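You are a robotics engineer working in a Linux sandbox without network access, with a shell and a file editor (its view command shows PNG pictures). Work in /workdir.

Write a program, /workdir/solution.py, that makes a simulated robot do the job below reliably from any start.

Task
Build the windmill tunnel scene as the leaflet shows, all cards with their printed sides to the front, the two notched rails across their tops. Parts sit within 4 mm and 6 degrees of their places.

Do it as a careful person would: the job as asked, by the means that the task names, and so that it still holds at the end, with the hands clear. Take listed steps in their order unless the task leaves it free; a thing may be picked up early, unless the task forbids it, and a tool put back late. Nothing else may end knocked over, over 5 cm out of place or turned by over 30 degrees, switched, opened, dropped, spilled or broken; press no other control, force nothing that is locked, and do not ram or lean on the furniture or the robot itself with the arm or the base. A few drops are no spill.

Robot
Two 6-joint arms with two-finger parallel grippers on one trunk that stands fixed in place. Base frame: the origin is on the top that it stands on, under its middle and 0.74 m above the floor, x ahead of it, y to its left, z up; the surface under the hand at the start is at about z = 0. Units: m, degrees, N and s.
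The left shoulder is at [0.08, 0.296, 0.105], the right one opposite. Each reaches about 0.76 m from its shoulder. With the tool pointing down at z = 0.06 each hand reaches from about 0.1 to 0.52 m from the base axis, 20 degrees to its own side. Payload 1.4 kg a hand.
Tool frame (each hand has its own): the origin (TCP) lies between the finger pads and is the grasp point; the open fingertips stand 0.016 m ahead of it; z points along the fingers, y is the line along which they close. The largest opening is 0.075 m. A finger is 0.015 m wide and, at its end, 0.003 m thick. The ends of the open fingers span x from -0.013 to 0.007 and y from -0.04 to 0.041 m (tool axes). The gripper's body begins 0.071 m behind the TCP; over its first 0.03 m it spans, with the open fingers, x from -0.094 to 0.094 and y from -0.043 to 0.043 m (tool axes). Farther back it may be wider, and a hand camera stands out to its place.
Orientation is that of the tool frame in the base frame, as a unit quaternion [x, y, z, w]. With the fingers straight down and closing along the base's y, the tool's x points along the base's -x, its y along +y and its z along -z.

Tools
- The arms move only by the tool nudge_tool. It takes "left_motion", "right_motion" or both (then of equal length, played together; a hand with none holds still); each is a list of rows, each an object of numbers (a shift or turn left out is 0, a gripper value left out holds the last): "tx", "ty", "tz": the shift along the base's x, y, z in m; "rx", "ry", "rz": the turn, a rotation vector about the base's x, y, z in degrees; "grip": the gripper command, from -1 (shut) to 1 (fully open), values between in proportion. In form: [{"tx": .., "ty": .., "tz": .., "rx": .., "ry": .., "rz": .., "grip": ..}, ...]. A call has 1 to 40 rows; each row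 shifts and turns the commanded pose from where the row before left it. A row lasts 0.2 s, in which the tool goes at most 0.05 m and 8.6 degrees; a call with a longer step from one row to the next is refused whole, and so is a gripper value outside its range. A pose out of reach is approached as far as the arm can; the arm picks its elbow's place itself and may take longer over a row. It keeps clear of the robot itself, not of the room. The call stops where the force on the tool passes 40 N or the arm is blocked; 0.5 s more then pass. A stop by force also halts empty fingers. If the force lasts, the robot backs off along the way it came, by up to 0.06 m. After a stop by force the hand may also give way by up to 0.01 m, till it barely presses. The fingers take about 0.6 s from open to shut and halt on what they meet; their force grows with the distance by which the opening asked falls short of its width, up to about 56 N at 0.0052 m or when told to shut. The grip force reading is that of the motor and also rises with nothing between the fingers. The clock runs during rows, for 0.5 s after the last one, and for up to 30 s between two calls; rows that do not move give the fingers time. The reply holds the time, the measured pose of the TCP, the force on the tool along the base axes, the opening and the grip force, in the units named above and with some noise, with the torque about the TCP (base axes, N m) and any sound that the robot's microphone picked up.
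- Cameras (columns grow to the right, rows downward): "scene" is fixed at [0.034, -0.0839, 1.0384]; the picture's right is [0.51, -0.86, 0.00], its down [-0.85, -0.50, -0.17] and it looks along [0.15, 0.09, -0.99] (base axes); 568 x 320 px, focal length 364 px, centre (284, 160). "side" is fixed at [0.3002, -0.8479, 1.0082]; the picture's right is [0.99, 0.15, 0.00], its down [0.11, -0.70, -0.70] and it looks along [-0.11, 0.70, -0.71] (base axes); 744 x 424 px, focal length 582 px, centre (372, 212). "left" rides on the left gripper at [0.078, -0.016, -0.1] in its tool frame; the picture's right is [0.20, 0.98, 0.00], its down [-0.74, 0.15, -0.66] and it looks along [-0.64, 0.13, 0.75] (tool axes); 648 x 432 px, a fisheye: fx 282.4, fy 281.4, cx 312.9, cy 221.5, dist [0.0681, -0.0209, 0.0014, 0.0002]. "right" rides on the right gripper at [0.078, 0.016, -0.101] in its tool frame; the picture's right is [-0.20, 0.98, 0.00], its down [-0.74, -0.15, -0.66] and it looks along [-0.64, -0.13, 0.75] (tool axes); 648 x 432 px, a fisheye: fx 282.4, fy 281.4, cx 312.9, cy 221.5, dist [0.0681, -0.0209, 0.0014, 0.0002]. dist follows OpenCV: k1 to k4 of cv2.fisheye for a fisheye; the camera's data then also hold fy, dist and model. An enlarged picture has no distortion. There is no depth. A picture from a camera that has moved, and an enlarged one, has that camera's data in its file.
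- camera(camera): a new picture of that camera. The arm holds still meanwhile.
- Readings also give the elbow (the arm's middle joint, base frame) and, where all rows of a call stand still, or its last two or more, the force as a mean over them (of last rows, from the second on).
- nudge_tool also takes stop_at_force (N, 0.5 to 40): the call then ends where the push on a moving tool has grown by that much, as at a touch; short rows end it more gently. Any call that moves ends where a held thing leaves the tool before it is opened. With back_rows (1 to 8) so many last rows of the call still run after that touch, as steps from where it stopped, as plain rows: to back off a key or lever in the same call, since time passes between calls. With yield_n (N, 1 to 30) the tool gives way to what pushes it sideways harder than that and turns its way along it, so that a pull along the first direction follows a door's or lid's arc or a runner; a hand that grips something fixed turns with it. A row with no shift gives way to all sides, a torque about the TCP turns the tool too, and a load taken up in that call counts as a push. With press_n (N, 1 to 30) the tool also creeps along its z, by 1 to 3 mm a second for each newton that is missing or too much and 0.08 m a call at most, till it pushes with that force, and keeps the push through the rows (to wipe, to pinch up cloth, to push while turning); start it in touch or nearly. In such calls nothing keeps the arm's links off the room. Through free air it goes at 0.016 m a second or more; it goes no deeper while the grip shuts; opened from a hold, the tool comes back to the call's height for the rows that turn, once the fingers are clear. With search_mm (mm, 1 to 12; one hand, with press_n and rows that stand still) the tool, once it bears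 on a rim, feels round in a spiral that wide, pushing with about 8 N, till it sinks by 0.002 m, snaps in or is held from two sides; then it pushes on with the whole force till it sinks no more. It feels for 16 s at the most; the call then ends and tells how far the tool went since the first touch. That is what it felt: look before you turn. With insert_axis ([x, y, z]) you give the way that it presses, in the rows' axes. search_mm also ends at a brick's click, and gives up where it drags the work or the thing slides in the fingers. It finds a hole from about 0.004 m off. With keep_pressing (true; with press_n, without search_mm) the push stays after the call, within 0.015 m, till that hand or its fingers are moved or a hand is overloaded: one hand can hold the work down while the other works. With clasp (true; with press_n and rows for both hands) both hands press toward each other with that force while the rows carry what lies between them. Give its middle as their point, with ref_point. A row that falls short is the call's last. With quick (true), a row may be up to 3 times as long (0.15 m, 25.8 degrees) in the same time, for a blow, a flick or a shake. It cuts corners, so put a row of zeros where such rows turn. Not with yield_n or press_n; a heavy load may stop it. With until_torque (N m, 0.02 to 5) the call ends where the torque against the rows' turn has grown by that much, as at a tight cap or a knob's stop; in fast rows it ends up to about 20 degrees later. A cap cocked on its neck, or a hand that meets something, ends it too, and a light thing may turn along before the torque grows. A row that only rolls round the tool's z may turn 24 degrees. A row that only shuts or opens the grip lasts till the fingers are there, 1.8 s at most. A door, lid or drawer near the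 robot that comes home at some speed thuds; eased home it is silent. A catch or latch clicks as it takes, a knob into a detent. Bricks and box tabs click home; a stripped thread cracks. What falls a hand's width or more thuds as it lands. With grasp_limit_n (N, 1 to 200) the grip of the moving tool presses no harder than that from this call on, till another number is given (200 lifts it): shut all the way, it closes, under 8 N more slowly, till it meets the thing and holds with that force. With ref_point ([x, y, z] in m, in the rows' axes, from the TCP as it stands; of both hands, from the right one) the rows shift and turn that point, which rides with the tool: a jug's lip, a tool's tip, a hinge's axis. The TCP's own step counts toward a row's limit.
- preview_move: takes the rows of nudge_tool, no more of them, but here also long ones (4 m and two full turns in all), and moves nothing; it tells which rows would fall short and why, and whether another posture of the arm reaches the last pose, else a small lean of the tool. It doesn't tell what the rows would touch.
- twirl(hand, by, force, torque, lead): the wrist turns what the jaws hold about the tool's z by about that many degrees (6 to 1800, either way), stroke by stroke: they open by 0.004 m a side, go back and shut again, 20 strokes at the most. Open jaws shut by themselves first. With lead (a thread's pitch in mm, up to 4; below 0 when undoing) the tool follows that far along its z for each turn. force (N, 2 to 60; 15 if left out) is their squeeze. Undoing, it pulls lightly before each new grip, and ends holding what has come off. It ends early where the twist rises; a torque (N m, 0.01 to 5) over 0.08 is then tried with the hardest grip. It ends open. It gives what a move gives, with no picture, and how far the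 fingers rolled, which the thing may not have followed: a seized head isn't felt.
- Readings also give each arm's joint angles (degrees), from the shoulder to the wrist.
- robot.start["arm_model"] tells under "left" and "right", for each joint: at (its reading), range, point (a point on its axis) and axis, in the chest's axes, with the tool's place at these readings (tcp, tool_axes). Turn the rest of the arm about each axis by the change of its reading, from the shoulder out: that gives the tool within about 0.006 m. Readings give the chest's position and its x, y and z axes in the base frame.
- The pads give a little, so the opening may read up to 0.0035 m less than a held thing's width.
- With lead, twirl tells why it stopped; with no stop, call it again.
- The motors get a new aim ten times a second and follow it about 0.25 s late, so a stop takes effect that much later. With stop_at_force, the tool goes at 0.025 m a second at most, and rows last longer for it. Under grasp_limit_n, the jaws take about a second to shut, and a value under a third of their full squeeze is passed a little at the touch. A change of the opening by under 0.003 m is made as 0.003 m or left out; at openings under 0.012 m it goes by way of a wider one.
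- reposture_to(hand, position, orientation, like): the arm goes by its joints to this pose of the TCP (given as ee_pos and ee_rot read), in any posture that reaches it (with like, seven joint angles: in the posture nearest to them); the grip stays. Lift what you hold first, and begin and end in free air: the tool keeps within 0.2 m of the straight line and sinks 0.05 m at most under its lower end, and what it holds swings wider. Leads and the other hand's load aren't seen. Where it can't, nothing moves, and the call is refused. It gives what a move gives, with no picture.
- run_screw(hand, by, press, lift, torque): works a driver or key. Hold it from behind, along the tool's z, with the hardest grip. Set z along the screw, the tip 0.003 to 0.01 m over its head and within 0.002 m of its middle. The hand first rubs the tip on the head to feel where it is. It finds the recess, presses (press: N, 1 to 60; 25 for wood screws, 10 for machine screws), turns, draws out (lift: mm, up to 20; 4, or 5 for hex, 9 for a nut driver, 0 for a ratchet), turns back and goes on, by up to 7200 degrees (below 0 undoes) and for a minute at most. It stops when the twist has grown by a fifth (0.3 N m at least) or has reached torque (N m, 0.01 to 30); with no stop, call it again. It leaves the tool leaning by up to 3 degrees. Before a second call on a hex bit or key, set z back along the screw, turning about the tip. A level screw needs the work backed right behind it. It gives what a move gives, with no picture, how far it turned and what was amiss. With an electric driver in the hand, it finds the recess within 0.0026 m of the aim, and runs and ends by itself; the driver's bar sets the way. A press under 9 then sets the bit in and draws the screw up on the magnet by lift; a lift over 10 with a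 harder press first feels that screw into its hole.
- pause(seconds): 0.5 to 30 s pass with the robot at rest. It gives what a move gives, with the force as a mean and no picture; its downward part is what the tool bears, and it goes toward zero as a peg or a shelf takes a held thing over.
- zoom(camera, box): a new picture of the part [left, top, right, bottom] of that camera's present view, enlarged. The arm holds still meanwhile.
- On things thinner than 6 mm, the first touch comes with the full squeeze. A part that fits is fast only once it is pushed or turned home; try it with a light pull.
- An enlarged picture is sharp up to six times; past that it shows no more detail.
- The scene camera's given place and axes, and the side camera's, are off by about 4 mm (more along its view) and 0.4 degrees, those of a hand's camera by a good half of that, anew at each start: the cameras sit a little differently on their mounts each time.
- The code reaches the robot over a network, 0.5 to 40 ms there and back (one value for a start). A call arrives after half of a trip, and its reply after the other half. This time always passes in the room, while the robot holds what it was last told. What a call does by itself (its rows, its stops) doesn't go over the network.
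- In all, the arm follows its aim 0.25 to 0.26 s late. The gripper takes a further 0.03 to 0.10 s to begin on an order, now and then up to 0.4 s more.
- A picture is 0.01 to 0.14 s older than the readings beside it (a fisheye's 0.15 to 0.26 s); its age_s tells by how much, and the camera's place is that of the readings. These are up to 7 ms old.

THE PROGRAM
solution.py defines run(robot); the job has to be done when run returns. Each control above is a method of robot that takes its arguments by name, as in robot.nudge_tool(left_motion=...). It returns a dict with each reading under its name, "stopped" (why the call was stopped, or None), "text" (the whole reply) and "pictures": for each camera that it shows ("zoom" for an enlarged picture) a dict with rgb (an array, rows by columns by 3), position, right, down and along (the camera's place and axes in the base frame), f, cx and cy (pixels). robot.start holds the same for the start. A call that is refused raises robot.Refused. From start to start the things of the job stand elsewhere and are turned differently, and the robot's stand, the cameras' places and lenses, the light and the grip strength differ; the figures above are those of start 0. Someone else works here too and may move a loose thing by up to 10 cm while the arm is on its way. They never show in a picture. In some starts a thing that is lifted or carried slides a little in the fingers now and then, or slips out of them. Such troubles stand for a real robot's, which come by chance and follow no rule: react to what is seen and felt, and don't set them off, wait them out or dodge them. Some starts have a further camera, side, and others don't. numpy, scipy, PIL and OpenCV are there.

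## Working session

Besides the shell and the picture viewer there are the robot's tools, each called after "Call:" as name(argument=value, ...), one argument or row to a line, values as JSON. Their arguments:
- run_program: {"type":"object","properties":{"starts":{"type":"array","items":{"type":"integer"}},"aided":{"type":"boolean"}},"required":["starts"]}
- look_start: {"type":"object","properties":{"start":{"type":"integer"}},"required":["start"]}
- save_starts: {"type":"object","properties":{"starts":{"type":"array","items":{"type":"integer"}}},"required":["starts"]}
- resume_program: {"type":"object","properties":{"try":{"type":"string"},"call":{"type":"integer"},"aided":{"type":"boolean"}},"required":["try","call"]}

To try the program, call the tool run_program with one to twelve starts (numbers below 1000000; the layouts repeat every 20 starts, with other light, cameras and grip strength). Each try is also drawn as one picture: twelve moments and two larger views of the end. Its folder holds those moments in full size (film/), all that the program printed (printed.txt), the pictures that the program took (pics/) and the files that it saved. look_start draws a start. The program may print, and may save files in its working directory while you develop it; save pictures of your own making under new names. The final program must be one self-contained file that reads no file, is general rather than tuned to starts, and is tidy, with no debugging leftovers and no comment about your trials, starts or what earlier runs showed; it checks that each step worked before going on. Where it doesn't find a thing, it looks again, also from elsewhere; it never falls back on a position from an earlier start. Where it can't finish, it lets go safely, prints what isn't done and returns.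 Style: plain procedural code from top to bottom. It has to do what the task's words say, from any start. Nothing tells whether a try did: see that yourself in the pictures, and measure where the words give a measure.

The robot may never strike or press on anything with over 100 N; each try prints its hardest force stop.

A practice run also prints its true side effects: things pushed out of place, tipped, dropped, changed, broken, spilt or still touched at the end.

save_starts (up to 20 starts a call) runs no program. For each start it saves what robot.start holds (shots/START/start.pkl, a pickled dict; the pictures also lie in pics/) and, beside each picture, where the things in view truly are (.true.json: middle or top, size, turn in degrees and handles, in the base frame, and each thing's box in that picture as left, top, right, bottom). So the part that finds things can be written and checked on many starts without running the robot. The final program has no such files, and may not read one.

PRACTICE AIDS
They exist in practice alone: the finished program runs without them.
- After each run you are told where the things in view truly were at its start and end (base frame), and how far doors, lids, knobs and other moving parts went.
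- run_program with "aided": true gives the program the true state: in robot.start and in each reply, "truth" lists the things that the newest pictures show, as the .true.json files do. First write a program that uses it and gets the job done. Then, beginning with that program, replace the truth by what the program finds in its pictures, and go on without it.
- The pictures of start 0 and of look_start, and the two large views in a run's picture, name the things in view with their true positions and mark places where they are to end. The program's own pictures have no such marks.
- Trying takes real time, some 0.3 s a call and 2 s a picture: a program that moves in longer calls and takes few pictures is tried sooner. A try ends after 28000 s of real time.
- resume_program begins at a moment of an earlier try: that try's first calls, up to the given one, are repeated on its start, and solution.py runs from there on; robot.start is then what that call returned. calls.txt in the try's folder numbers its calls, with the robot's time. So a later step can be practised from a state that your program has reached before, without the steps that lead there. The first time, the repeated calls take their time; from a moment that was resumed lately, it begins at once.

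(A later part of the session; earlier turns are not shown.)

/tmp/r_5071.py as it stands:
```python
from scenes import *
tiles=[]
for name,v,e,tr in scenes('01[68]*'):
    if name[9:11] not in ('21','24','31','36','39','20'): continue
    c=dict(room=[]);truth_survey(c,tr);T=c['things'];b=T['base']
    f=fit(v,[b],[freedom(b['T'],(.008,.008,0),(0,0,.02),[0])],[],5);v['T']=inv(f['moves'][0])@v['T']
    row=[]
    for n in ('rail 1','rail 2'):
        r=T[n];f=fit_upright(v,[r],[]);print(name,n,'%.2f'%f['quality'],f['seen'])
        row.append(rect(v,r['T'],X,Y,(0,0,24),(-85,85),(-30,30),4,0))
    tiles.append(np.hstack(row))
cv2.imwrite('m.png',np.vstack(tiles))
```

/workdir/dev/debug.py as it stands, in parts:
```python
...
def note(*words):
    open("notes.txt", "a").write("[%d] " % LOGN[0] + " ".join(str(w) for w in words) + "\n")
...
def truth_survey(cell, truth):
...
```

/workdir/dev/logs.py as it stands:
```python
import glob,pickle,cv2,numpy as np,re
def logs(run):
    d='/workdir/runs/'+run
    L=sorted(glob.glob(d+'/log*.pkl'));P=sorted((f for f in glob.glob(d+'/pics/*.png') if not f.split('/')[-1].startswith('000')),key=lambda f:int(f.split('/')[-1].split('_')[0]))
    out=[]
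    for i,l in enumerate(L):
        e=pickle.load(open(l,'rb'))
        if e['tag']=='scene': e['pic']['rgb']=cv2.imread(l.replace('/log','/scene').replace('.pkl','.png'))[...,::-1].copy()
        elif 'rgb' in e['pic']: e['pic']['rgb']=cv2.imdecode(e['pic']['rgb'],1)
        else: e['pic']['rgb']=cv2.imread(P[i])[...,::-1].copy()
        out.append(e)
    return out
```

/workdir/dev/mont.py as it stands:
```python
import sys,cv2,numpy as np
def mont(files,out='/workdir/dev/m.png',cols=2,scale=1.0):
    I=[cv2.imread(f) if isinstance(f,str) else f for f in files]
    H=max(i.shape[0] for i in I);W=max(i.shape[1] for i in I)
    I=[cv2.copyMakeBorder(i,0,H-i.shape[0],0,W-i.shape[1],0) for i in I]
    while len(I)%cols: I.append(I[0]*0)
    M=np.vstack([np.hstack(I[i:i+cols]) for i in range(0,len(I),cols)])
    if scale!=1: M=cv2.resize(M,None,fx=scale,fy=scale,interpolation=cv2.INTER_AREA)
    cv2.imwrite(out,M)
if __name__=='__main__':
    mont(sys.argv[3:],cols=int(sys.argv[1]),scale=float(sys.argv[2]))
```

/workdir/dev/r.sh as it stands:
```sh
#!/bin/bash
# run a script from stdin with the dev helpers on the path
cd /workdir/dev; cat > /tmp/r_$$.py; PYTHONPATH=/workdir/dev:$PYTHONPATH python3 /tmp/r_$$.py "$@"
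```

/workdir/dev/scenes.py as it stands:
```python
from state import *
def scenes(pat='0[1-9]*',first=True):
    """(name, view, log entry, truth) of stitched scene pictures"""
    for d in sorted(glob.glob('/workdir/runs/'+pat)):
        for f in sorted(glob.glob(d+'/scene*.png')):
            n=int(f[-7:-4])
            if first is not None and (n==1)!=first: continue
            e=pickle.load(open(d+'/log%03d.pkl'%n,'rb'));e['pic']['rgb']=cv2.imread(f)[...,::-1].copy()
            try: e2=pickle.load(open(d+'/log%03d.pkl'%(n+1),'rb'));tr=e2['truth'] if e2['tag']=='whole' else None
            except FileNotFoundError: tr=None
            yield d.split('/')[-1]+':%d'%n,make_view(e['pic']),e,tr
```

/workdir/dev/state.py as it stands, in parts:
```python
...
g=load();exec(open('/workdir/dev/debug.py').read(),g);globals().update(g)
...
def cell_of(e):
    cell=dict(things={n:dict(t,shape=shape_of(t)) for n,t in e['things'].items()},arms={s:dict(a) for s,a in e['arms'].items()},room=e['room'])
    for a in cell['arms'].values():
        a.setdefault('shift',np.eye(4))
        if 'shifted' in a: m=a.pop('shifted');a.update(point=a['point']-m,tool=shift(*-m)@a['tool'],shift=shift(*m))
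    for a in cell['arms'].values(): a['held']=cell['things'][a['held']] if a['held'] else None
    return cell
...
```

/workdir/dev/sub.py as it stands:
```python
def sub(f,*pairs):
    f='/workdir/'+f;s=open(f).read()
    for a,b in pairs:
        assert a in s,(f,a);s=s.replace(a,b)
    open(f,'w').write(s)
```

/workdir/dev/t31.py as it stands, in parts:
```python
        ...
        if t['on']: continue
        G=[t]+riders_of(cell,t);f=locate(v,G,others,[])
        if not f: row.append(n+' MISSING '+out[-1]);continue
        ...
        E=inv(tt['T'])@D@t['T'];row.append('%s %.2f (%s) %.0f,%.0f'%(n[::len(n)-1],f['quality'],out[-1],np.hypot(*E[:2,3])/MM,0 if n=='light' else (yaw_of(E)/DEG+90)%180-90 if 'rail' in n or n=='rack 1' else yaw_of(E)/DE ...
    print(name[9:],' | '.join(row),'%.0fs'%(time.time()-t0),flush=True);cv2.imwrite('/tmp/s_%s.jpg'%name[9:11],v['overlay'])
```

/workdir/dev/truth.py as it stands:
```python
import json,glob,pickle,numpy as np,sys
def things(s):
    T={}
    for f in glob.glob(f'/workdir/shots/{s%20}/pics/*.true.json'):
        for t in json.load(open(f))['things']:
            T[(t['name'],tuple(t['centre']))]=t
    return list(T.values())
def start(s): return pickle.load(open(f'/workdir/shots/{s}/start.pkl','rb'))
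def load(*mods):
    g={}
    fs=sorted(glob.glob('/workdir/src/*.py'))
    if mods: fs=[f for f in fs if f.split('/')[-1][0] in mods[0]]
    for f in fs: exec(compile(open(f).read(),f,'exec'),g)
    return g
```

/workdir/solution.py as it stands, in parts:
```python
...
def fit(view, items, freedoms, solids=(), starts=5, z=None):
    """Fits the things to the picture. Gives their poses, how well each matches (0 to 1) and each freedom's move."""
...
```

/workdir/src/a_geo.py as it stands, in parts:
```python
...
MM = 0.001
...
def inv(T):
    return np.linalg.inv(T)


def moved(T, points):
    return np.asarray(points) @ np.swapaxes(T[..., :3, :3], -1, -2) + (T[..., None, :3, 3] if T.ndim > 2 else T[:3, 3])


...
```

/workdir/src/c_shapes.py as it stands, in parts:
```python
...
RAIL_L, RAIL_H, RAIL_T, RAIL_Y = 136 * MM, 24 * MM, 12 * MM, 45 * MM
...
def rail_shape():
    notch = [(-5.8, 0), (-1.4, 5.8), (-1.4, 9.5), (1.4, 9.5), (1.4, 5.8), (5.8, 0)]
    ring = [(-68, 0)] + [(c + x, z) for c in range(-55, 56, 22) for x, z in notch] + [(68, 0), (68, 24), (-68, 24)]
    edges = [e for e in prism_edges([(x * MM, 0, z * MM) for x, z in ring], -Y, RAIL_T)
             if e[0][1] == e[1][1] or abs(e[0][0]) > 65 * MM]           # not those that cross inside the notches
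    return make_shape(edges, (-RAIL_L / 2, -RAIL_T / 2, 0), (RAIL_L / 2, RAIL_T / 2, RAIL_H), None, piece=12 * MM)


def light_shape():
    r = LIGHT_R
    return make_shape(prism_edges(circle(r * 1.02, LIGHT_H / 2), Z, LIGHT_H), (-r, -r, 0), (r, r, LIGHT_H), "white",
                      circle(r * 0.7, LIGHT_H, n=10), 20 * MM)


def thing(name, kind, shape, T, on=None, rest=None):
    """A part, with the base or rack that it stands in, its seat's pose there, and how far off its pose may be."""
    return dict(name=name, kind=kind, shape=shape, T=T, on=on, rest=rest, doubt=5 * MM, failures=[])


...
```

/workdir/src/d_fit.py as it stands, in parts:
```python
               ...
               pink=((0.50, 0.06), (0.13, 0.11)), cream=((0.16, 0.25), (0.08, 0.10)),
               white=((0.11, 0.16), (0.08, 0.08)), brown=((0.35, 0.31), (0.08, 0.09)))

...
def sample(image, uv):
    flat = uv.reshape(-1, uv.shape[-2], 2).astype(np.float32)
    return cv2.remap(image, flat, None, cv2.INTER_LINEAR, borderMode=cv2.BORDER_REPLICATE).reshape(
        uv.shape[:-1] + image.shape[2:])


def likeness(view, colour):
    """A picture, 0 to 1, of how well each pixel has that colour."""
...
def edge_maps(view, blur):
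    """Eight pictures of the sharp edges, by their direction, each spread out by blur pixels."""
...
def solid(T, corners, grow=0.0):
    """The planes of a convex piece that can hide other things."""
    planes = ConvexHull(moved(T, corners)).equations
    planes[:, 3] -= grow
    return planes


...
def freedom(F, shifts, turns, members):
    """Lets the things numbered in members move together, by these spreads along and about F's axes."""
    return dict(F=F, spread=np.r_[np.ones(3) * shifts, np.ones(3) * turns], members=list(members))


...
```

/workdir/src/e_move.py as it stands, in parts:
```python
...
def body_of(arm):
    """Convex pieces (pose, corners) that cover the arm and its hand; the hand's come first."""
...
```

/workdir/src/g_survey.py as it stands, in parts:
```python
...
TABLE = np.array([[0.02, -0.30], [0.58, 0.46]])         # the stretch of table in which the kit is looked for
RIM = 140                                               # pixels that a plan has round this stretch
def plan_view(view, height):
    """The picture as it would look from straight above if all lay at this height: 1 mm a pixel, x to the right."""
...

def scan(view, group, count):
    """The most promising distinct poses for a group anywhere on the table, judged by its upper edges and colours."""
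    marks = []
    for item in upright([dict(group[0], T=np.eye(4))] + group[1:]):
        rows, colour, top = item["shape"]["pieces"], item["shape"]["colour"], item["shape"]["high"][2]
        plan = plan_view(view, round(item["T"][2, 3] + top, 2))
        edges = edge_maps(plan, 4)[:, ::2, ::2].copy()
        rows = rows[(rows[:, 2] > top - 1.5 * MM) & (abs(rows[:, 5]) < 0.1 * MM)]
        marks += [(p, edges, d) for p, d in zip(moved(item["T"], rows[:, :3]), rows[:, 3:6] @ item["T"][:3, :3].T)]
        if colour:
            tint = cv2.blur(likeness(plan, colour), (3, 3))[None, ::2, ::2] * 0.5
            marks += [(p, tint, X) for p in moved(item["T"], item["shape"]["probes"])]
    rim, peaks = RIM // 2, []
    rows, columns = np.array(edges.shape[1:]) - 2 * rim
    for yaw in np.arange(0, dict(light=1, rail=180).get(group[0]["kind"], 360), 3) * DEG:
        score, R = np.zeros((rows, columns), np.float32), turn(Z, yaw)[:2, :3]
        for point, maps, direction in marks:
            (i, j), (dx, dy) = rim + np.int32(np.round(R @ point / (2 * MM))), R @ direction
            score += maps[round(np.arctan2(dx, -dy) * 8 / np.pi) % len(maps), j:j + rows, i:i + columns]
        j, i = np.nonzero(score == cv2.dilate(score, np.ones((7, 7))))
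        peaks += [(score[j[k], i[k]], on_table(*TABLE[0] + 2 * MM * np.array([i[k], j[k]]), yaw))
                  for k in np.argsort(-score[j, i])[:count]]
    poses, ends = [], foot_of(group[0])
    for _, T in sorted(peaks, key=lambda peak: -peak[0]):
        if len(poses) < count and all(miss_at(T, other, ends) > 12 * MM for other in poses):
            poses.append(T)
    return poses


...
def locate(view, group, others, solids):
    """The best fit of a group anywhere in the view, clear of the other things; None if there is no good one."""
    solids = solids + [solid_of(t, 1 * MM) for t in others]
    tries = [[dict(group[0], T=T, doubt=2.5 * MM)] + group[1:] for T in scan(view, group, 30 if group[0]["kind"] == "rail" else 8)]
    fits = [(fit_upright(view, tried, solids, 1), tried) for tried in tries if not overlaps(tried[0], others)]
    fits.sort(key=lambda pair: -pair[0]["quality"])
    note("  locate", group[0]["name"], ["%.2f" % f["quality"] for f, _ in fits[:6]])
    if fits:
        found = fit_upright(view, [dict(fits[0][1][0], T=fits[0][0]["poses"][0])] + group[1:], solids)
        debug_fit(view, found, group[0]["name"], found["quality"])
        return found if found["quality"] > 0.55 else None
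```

View /workdir/dev/m.png

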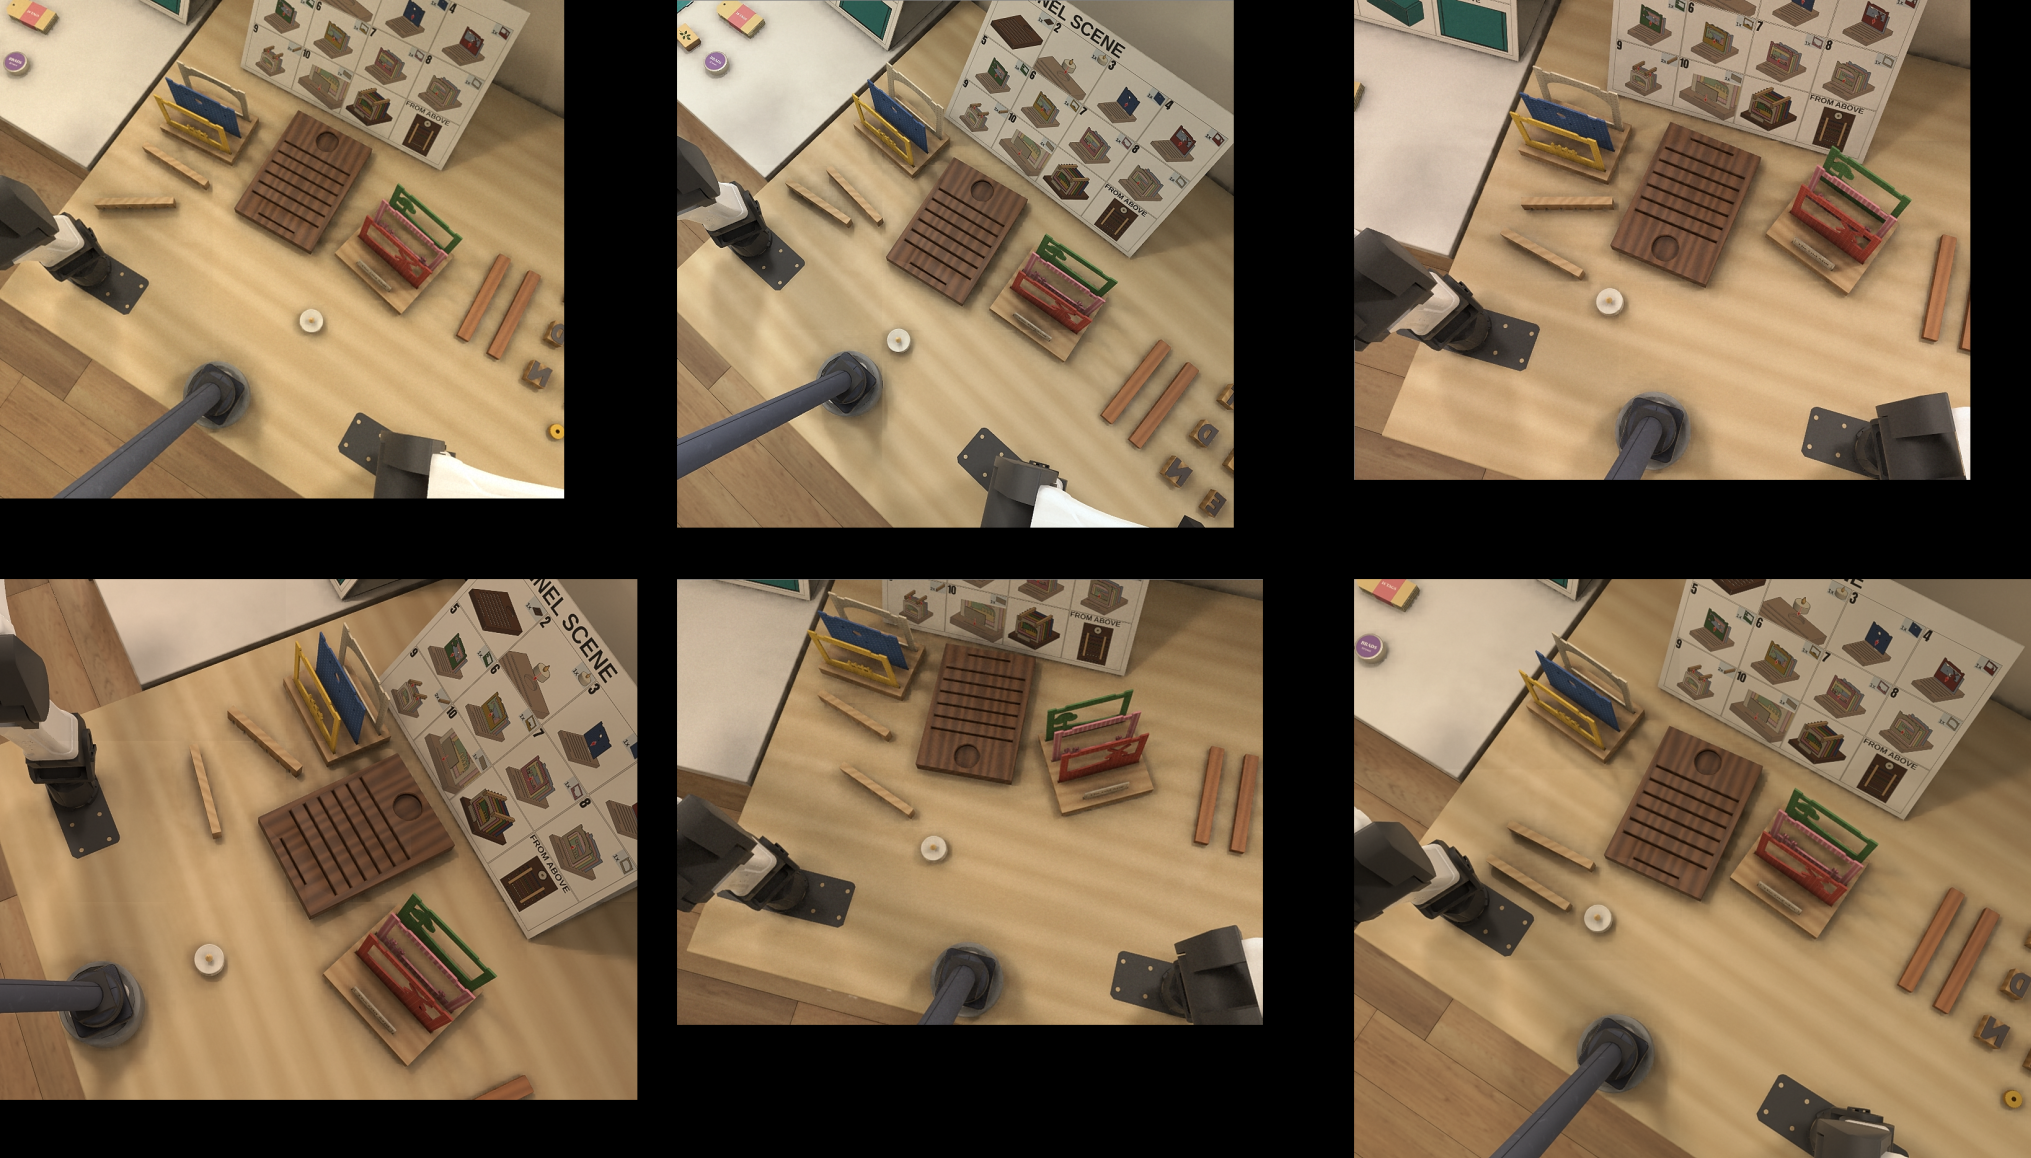

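```bash
cd /workdir/dev; rm m.png; sed 's/(-30,30),4,0)/(-30,30),3,400)/' /tmp/r_5071.py | ./r.sh
```

```text
016_start21:1 rail 1 0.84 [31.5]
016_start21:1 rail 2 0.80 [37.]
016_start24:1 rail 1 0.44 [38.]
016_start24:1 rail 2 0.76 [41.5]
018_start20:1 rail 1 0.82 [49.]
018_start20:1 rail 2 0.72 [46.]
018_start31:1 rail 1 0.86 [43.]
018_start31:1 rail 2 0.70 [38.]
018_start36:1 rail 1 0.83 [37.]
018_start36:1 rail 2 0.80 [37.]
018_start39:1 rail 1 0.83 [49.]
018_start39:1 rail 2 0.79 [49.]
```

View /workdir/dev/m.png

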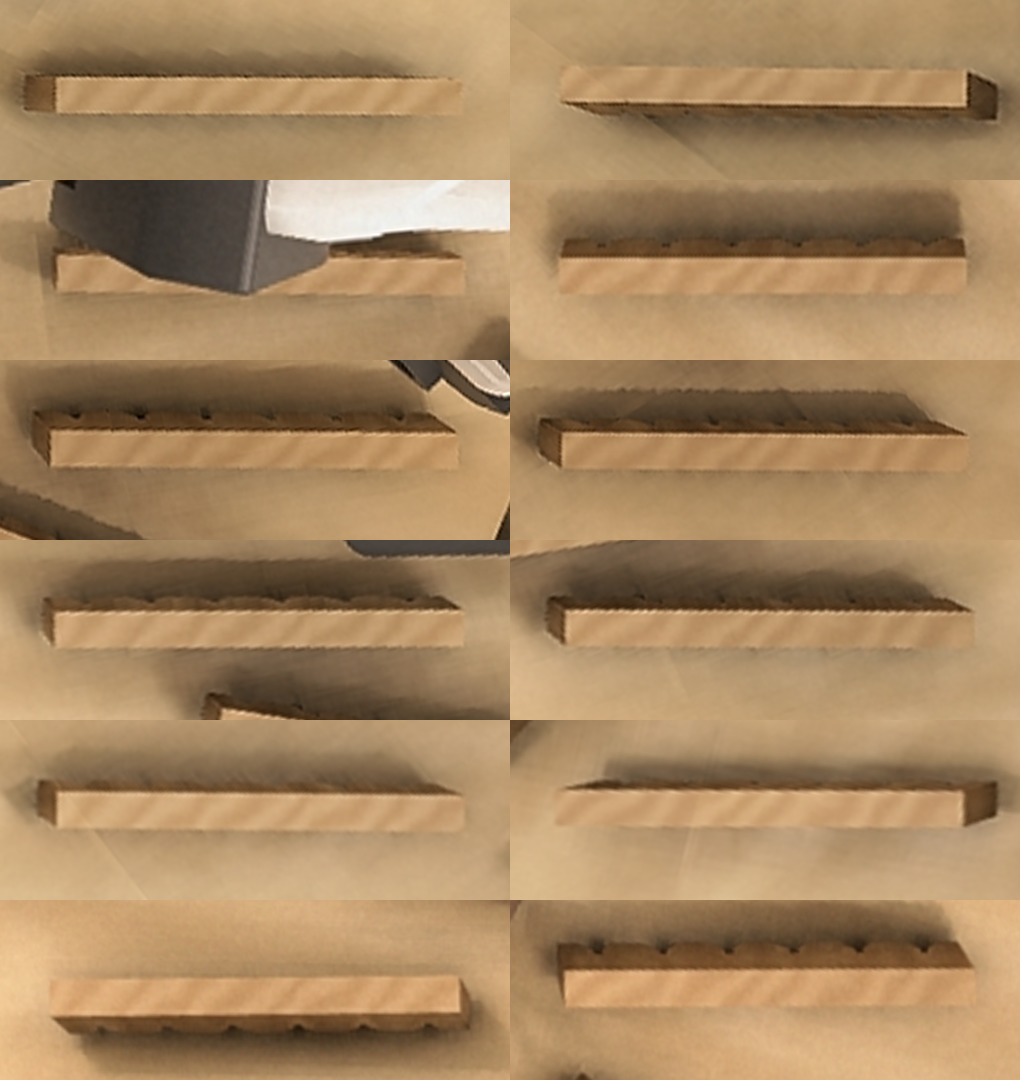

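```bash
cd /workdir/dev; python3 -c "
import cv2
im=cv2.imread('../runs/016_start24/scene001.png');cv2.imwrite('m.png',cv2.resize(im,None,fx=.7,fy=.7,interpolation=cv2.INTER_AREA))"; grep -i "rail" lay.txt | cut -c1-200 | head -5; ./r.sh <<'E'
from state import *
for s in range(20):
    print(s,[(np.array(t['centre'][:2])/MM).round().tolist()+[t['yaw']] for t in things(s) if 'notched' in t['name']],start(s)['pictures']['scene']['position'])
E
```

```text
    notched top rail [0.161, 0.311, 0.012] [0.012, 0.136, 0.024] 22.0 0 
    notched top rail [0.222, 0.279, 0.012] [0.012, 0.136, 0.024] 1.0 0 
    notched top rail [0.165, 0.32, 0.012] [0.012, 0.136, 0.024] -16.0 0 
    notched top rail [0.262, 0.303, 0.012] [0.012, 0.136, 0.024] 172.0 0 
    notched top rail [0.194, 0.3, 0.012] [0.012, 0.136, 0.024] 32.0 0 
0 [[161.0, 311.0, 22.0], [222.0, 279.0, 1.0]] [ 0.  -0.1  1. ]
1 [[165.0, 320.0, -16.0], [262.0, 303.0, 172.0]] [-0.1 -0.1  1.1]
2 [[194.0, 300.0, 32.0], [288.0, 280.0, 178.0]] [ 0.3 -0.   1. ]
3 [[186.0, 285.0, -8.0], [274.0, 294.0, 9.0]] [-0.2 -0.   1.3]
4 [[145.0, 288.0, -17.0], [240.0, 323.0, 35.0]] [ 0.  -0.2  1. ]
5 [[185.0, 259.0, 7.0], [236.0, 221.0, -5.0]] [ 0.  -0.1  1. ]
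6 [[169.0, 305.0, 9.0], [228.0, 317.0, 3.0]] [ 0.  -0.1  1. ]
7 [[195.0, 232.0, -13.0], [280.0, 223.0, 16.0]] [-0.  -0.1  1. ]
8 [[211.0, 276.0, 7.0], [294.0, 319.0, 13.0]] [-0.   0.4  1.3]
9 [[180.0, 263.0, -26.0], [263.0, 307.0, 2.0]] [0.1 0.  1. ]
10 [[227.0, 219.0, -9.0], [333.0, 256.0, 22.0]] [ 0.1 -0.1  1. ]
11 [[114.0, 166.0, -1.0], [158.0, 219.0, -10.0]] [-0.1  0.   1. ]
12 [[129.0, 234.0, 0.0], [191.0, 238.0, 5.0]] [ 0.  -0.2  1. ]
13 [[187.0, 290.0, -36.0], [295.0, 295.0, -5.0]] [ 0.  -0.1  1. ]
14 [[219.0, 293.0, 28.0], [310.0, 319.0, 6.0]] [0.1 0.4 1.3]
15 [[173.0, 278.0, 2.0], [250.0, 299.0, -169.0]] [ 0.  -0.   1.1]
16 [[174.0, 159.0, -9.0], [268.0, 306.0, 130.0]] [ 0.1 -0.1  1. ]
17 [[239.0, 213.0, -20.0], [352.0, 287.0, -18.0]] [ 0.1 -0.1  1. ]
18 [[201.0, 279.0, 2.0], [254.0, 297.0, 5.0]] [ 0.1 -0.   1. ]
19 [[173.0, 250.0, -169.0], [249.0, 323.0, 24.0]] [ 0.1 -0.1  1.1]
```

View /workdir/dev/m.png

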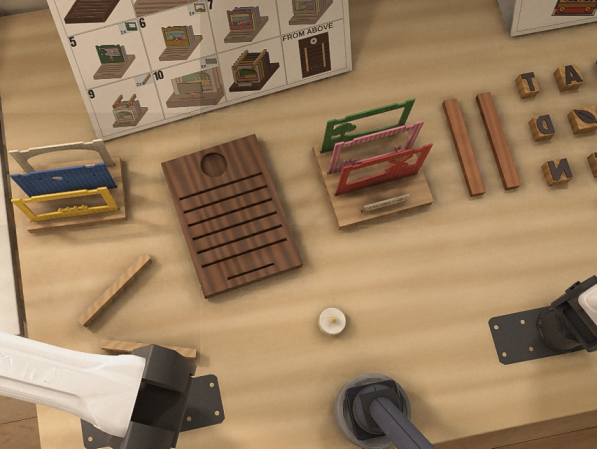

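```bash
cd /workdir/dev; ./r.sh <<'E'
from sub import sub
sub('src/d_fit.py',('''brown=((0.35, 0.31), (0.08, 0.09)))''','''brown=((0.35, 0.31), (0.08, 0.09)),
               wood=((0.23, 0.35), (0.08, 0.09)))'''))
sub('src/g_survey.py',('''def scan(''','''def tint_marks(view, item):
    """Points on the thing's top, and a plan, 0 to 1, of where the picture looks like that top."""
    plan, shape = plan_view(view, round(item["T"][2, 3] + item["shape"]["high"][2], 2)), item["shape"]
    if item["kind"] != "rail":
        return shape["probes"], likeness(plan, shape["colour"]) if shape["colour"] else None
    # A rail has nearly the table's colour, but shows as a narrow strip that is a little lighter and redder.
    strip = cv2.morphologyEx(plan["tone"][..., 0] + 2 * plan["tone"][..., 1], cv2.MORPH_TOPHAT, np.ones((17, 17)))
    return np.linspace((-0.063, 0, RAIL_H), (0.063, 0, RAIL_H), 64), np.minimum(strip / 0.12, 1) * likeness(plan, "wood")


def scan('''),
('''        rows, colour, top = item["shape"]["pieces"], item["shape"]["colour"], item["shape"]["high"][2]
        plan = plan_view(view, round(item["T"][2, 3] + top, 2))
        edges = edge_maps(plan, 4)[:, ::2, ::2].copy()
''','''        rows, top = item["shape"]["pieces"], item["shape"]["high"][2]
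        edges = edge_maps(plan_view(view, round(item["T"][2, 3] + top, 2)), 4)[:, ::2, ::2].copy()
'''),
('''        if colour:
            tint = cv2.blur(likeness(plan, colour), (3, 3))[None, ::2, ::2] * 0.5
            marks += [(p, tint, X) for p in moved(item["T"], item["shape"]["probes"])]
''','''        points, tint = tint_marks(view, item)
        if len(points):
            tint = cv2.blur(tint, (3, 3))[None, ::2, ::2] * 0.5
            marks += [(p, tint, X) for p in moved(item["T"], points)]
'''),
('30 if group[0]["kind"] == "rail" else 8','16 if group[0]["kind"] == "rail" else 8'),
('''    fits.sort(key=lambda pair: -pair[0]["quality"])
    note("  locate", group[0]["name"], ["%.2f" % f["quality"] for f, _ in fits[:6]])
''','''    fits.sort(key=lambda pair: -pair[0]["quality"])
    def tinted(f):
        item=dict(group[0],T=f["poses"][0]);points,tint=tint_marks(view,item)
        return sample(tint,((moved(item["T"],points)[:,:2]-TABLE[0])/MM+RIM)[None]).mean() if len(points) else 1
    note("  locate", group[0]["name"], ["%.2f/%.1f" % (f["quality"],tinted(f)) for f, _ in fits[:6]])
'''))
sub('dev/t31.py',("f=locate(v,G,others,[])","f=locate(v,G,others,[solid(T,c) for a in cell_of(e)['arms'].values() for T,c in body_of(a)])"),("print(name[9:],' | '.join(row)","print(name[9:],' | '.join(row[3:])"))
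E
python3 t31.py '01[678]*'
```

```text
21:1 lt 0.79 (0.79/1.0 0.46/1.0 0.34/0.9) 3,0 | r1 0.84 (0.84/1.0 0.80/1.0 0.68/0.9) 2,-0 | r2 0.80 (0.80/1.0 0.68/0.9 0.00/1.0) 1,-1 6s
22:1 lt 0.72 (0.72/1.0 0.51/1.0 0.45/0.8) 1,0 | r1 0.82 (0.82/1.0 0.74/1.0 0.55/0.2) 1,0 | r2 0.74 (0.74/1.0 0.55/0.2 0.00/1.0) 2,0 5s
24:1 lt 0.70 (0.67/1.0 0.48/0.4 0.44/1.0) 1,0 | r1 0.74 (0.73/1.0 0.46/0.7 0.00/0.7) 1,-0 | rail 2 MISSING 0.46/0.7 0.00/1.0 0.00/0.7 5s
25:1 lt 0.72 (0.72/0.8 0.57/0.9 0.55/0.4) 1,0 | r1 0.80 (0.80/0.9 0.74/0.8 0.55/0.7) 1,1 | r2 0.75 (0.74/0.8 0.55/0.7 0.00/0.9) 1,1 6s
26:1 lt 0.73 (0.73/1.0 0.52/1.0 0.40/1.0) 0,0 | r1 0.85 (0.85/1.0 0.80/1.0 0.79/1.0) 0,0 | r2 0.80 (0.80/1.0 0.79/1.0 0.37/0.6) 1,0 6s
27:1 lt 0.73 (0.73/1.0 0.52/1.0 0.45/0.4) 1,0 | r1 0.77 (0.79/1.0 0.61/1.0 0.40/0.9) 1,0 | r2 0.62 (0.61/1.0 0.34/0.7 0.00/1.0) 1,0 6s
28:1 lt 0.69 (0.69/1.0 0.45/0.6 0.36/1.0) 2,0 | r1 0.88 (0.88/1.0 0.78/1.0) 2,-1 | r2 0.78 (0.78/1.0 0.00/1.0) 3,-1 5s
29:1 lt 0.82 (0.82/1.0 0.46/0.9 0.42/0.9) 2,0 | r1 0.88 (0.88/1.0 0.82/1.0 0.74/0.9) 2,1 | r2 0.82 (0.82/1.0 0.00/1.0) 1,1 6s
30:1 lt 0.75 (0.75/1.0 0.44/1.0 0.40/1.0) 1,0 | r1 0.82 (0.82/1.0 0.81/1.0 0.50/0.7) 0,1 | r2 0.81 (0.81/1.0 0.50/0.7 0.50/0.7) 1,1 5s
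31:1 lt 0.77 (0.77/1.0 0.48/1.0 0.41/1.0) 1,0 | r1 0.85 (0.85/1.0 0.72/1.0 0.62/0.2) 1,0 | r2 0.72 (0.72/1.0 0.62/0.2 0.50/0.8) 2,-0 5s
33:1 lt 0.73 (0.73/0.9 0.53/1.0 0.44/0.6) 2,0 | r1 0.79 (0.78/1.0 0.78/1.0) 3,-0 | r2 0.78 (0.78/1.0 0.00/1.0) 2,-1 4s
37:1 lt 0.71 (0.71/1.0 0.60/1.0 0.45/1.0) 1,0 | r1 0.84 (0.84/1.0 0.83/1.0 0.63/0.8) 1,-0 | r2 0.83 (0.83/1.0 0.63/0.8 0.53/0.3) 2,-0 5s
20:1 lt 0.75 (0.75/1.0 0.43/0.9 0.41/1.0) 1,0 | r1 0.82 (0.82/1.0 0.72/1.0 0.69/0.8) 1,-0 | r2 0.72 (0.72/1.0 0.69/0.8 0.65/0.8) 1,-0 6s
29:1 lt 0.82 (0.82/1.0 0.43/0.9 0.42/1.0) 2,0 | r1 0.88 (0.88/1.0 0.82/1.0 0.74/0.9) 2,1 | r2 0.82 (0.82/1.0 0.00/1.0) 1,1 5s
31:1 lt 0.77 (0.77/1.0 0.46/1.0 0.41/1.0) 1,0 | r1 0.86 (0.86/1.0 0.73/1.0 0.62/0.2) 1,0 | r2 0.73 (0.73/1.0 0.62/0.2 0.50/0.8) 1,-0 5s
32:1 lt 0.68 (0.68/1.0 0.51/1.0 0.36/1.0) 1,0 | r1 0.84 (0.84/1.0 0.72/0.9 0.63/1.0) 1,0 | r2 0.64 (0.63/1.0 0.58/0.9 0.39/0.9) 1,-1 5s
33:1 lt 0.73 (0.73/0.9 0.54/1.0 0.44/0.6) 2,0 | r1 0.80 (0.78/1.0 0.78/1.0) 3,-0 | r2 0.78 (0.78/1.0 0.00/1.0) 2,-1 5s
34:1 lt 0.74 (0.74/1.0 0.51/0.3 0.30/0.9) 1,0 | r1 0.90 (0.90/1.0 0.78/1.0 0.74/0.9) 2,-0 | r2 0.74 (0.78/1.0 0.43/0.8 0.00/1.0) 1,0 5s
35:1 lt 0.82 (0.82/0.8 0.48/0.9 0.37/0.9) 1,0 | r1 0.87 (0.87/1.0 0.78/0.9 0.61/0.9) 2,-0 | r2 0.78 (0.78/0.9 0.61/0.9 0.39/0.7) 2,-0 5s
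36:1 lt 0.68 (0.68/1.0 0.49/1.0 0.43/0.8) 3,0 | r1 0.81 (0.83/1.0 0.80/1.0 0.60/0.9) 1,-0 | r2 0.80 (0.80/1.0 0.00/1.0) 1,-0 5s
38:1 lt 0.85 (0.85/0.7 0.54/0.2 0.37/1.0) 2,0 | r1 0.87 (0.87/1.0 0.72/1.0) 2,0 | r2 0.72 (0.72/1.0 0.00/1.0) 1,0 5s
39:1 lt 0.66 (0.66/1.0 0.36/0.9 0.36/0.9) 2,0 | r1 0.83 (0.83/1.0 0.79/1.0 0.68/0.9) 1,1 | r2 0.79 (0.79/1.0 0.68/0.9 0.00/1.0) 2,0 5s
```

```bash
cd /workdir/dev; ./r.sh <<'E'
from scenes import *
import os;os.chdir('/tmp')
g['note']=lambda *w:0
for name,v,e,tr in scenes('01[678]*'):
    c=dict(room=[]);truth_survey(c,tr);T=c['things'];b=T['base']
    f=fit(v,[b],[freedom(b['T'],(.008,.008,0),(0,0,.02),[0])],[],5);v['T']=inv(f['moves'][0])@v['T']
    arms=[solid(P,k) for a in cell_of(e)['arms'].values() for P,k in body_of(a)]
    row=[]
    for it in (thing('r','rail',rail_shape(),np.eye(4)),thing('l','light',light_shape(),np.eye(4))):
        f=locate(v,[it],list(T.values()),arms)
        if f: row.append('%s %.2f seen %d at %s'%(it['name'],f['quality'],f['seen'][0],f['poses'][0][:2,3]/MM))
    if row: print(name,row)
E
```

```text
016_start21:1 ['r 0.76 seen 13 at [167.6 322. ]']
016_start24:1 ['r 0.56 seen 11 at [241.6 323.7]']
016_start25:1 ['r 0.76 seen 13 at [183.3 259.4]']
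017_start27:1 ['r 0.78 seen 18 at [194.6 233.3]', 'l 0.56 seen 17 at [ 65.2 287.3]']
017_start28:1 ['r 0.80 seen 15 at [295.2 319.8]']
017_start29:1 ['r 0.63 seen 7 at [262.2 306.1]']
017_start31:1 ['r 0.62 seen 17 at [457.2  38. ]']
017_start33:1 ['l 0.57 seen 6 at [  63.4 -286.4]']
017_start37:1 ['r 0.80 seen 21 at [350.1 287. ]', 'l 0.56 seen 19 at [ 63.  284.2]']
018_start20:1 ['r 0.73 seen 13 at [468.1 120. ]']
018_start29:1 ['r 0.66 seen 8 at [262.3 306.1]']
018_start31:1 ['r 0.60 seen 16 at [457.1  47.8]']
018_start32:1 ['r 0.72 seen 18 at [189.7 237.7]']
018_start33:1 ['l 0.64 seen 8 at [  64.8 -287. ]']
018_start34:1 ['r 0.76 seen 11 at [311.7 320. ]']
018_start36:1 ['r 0.68 seen 12 at [269.6 306.3]']
018_start38:1 ['r 0.80 seen 13 at [198.8 280.1]']
018_start39:1 ['r 0.85 seen 33 at [171.1 250.1]']
```

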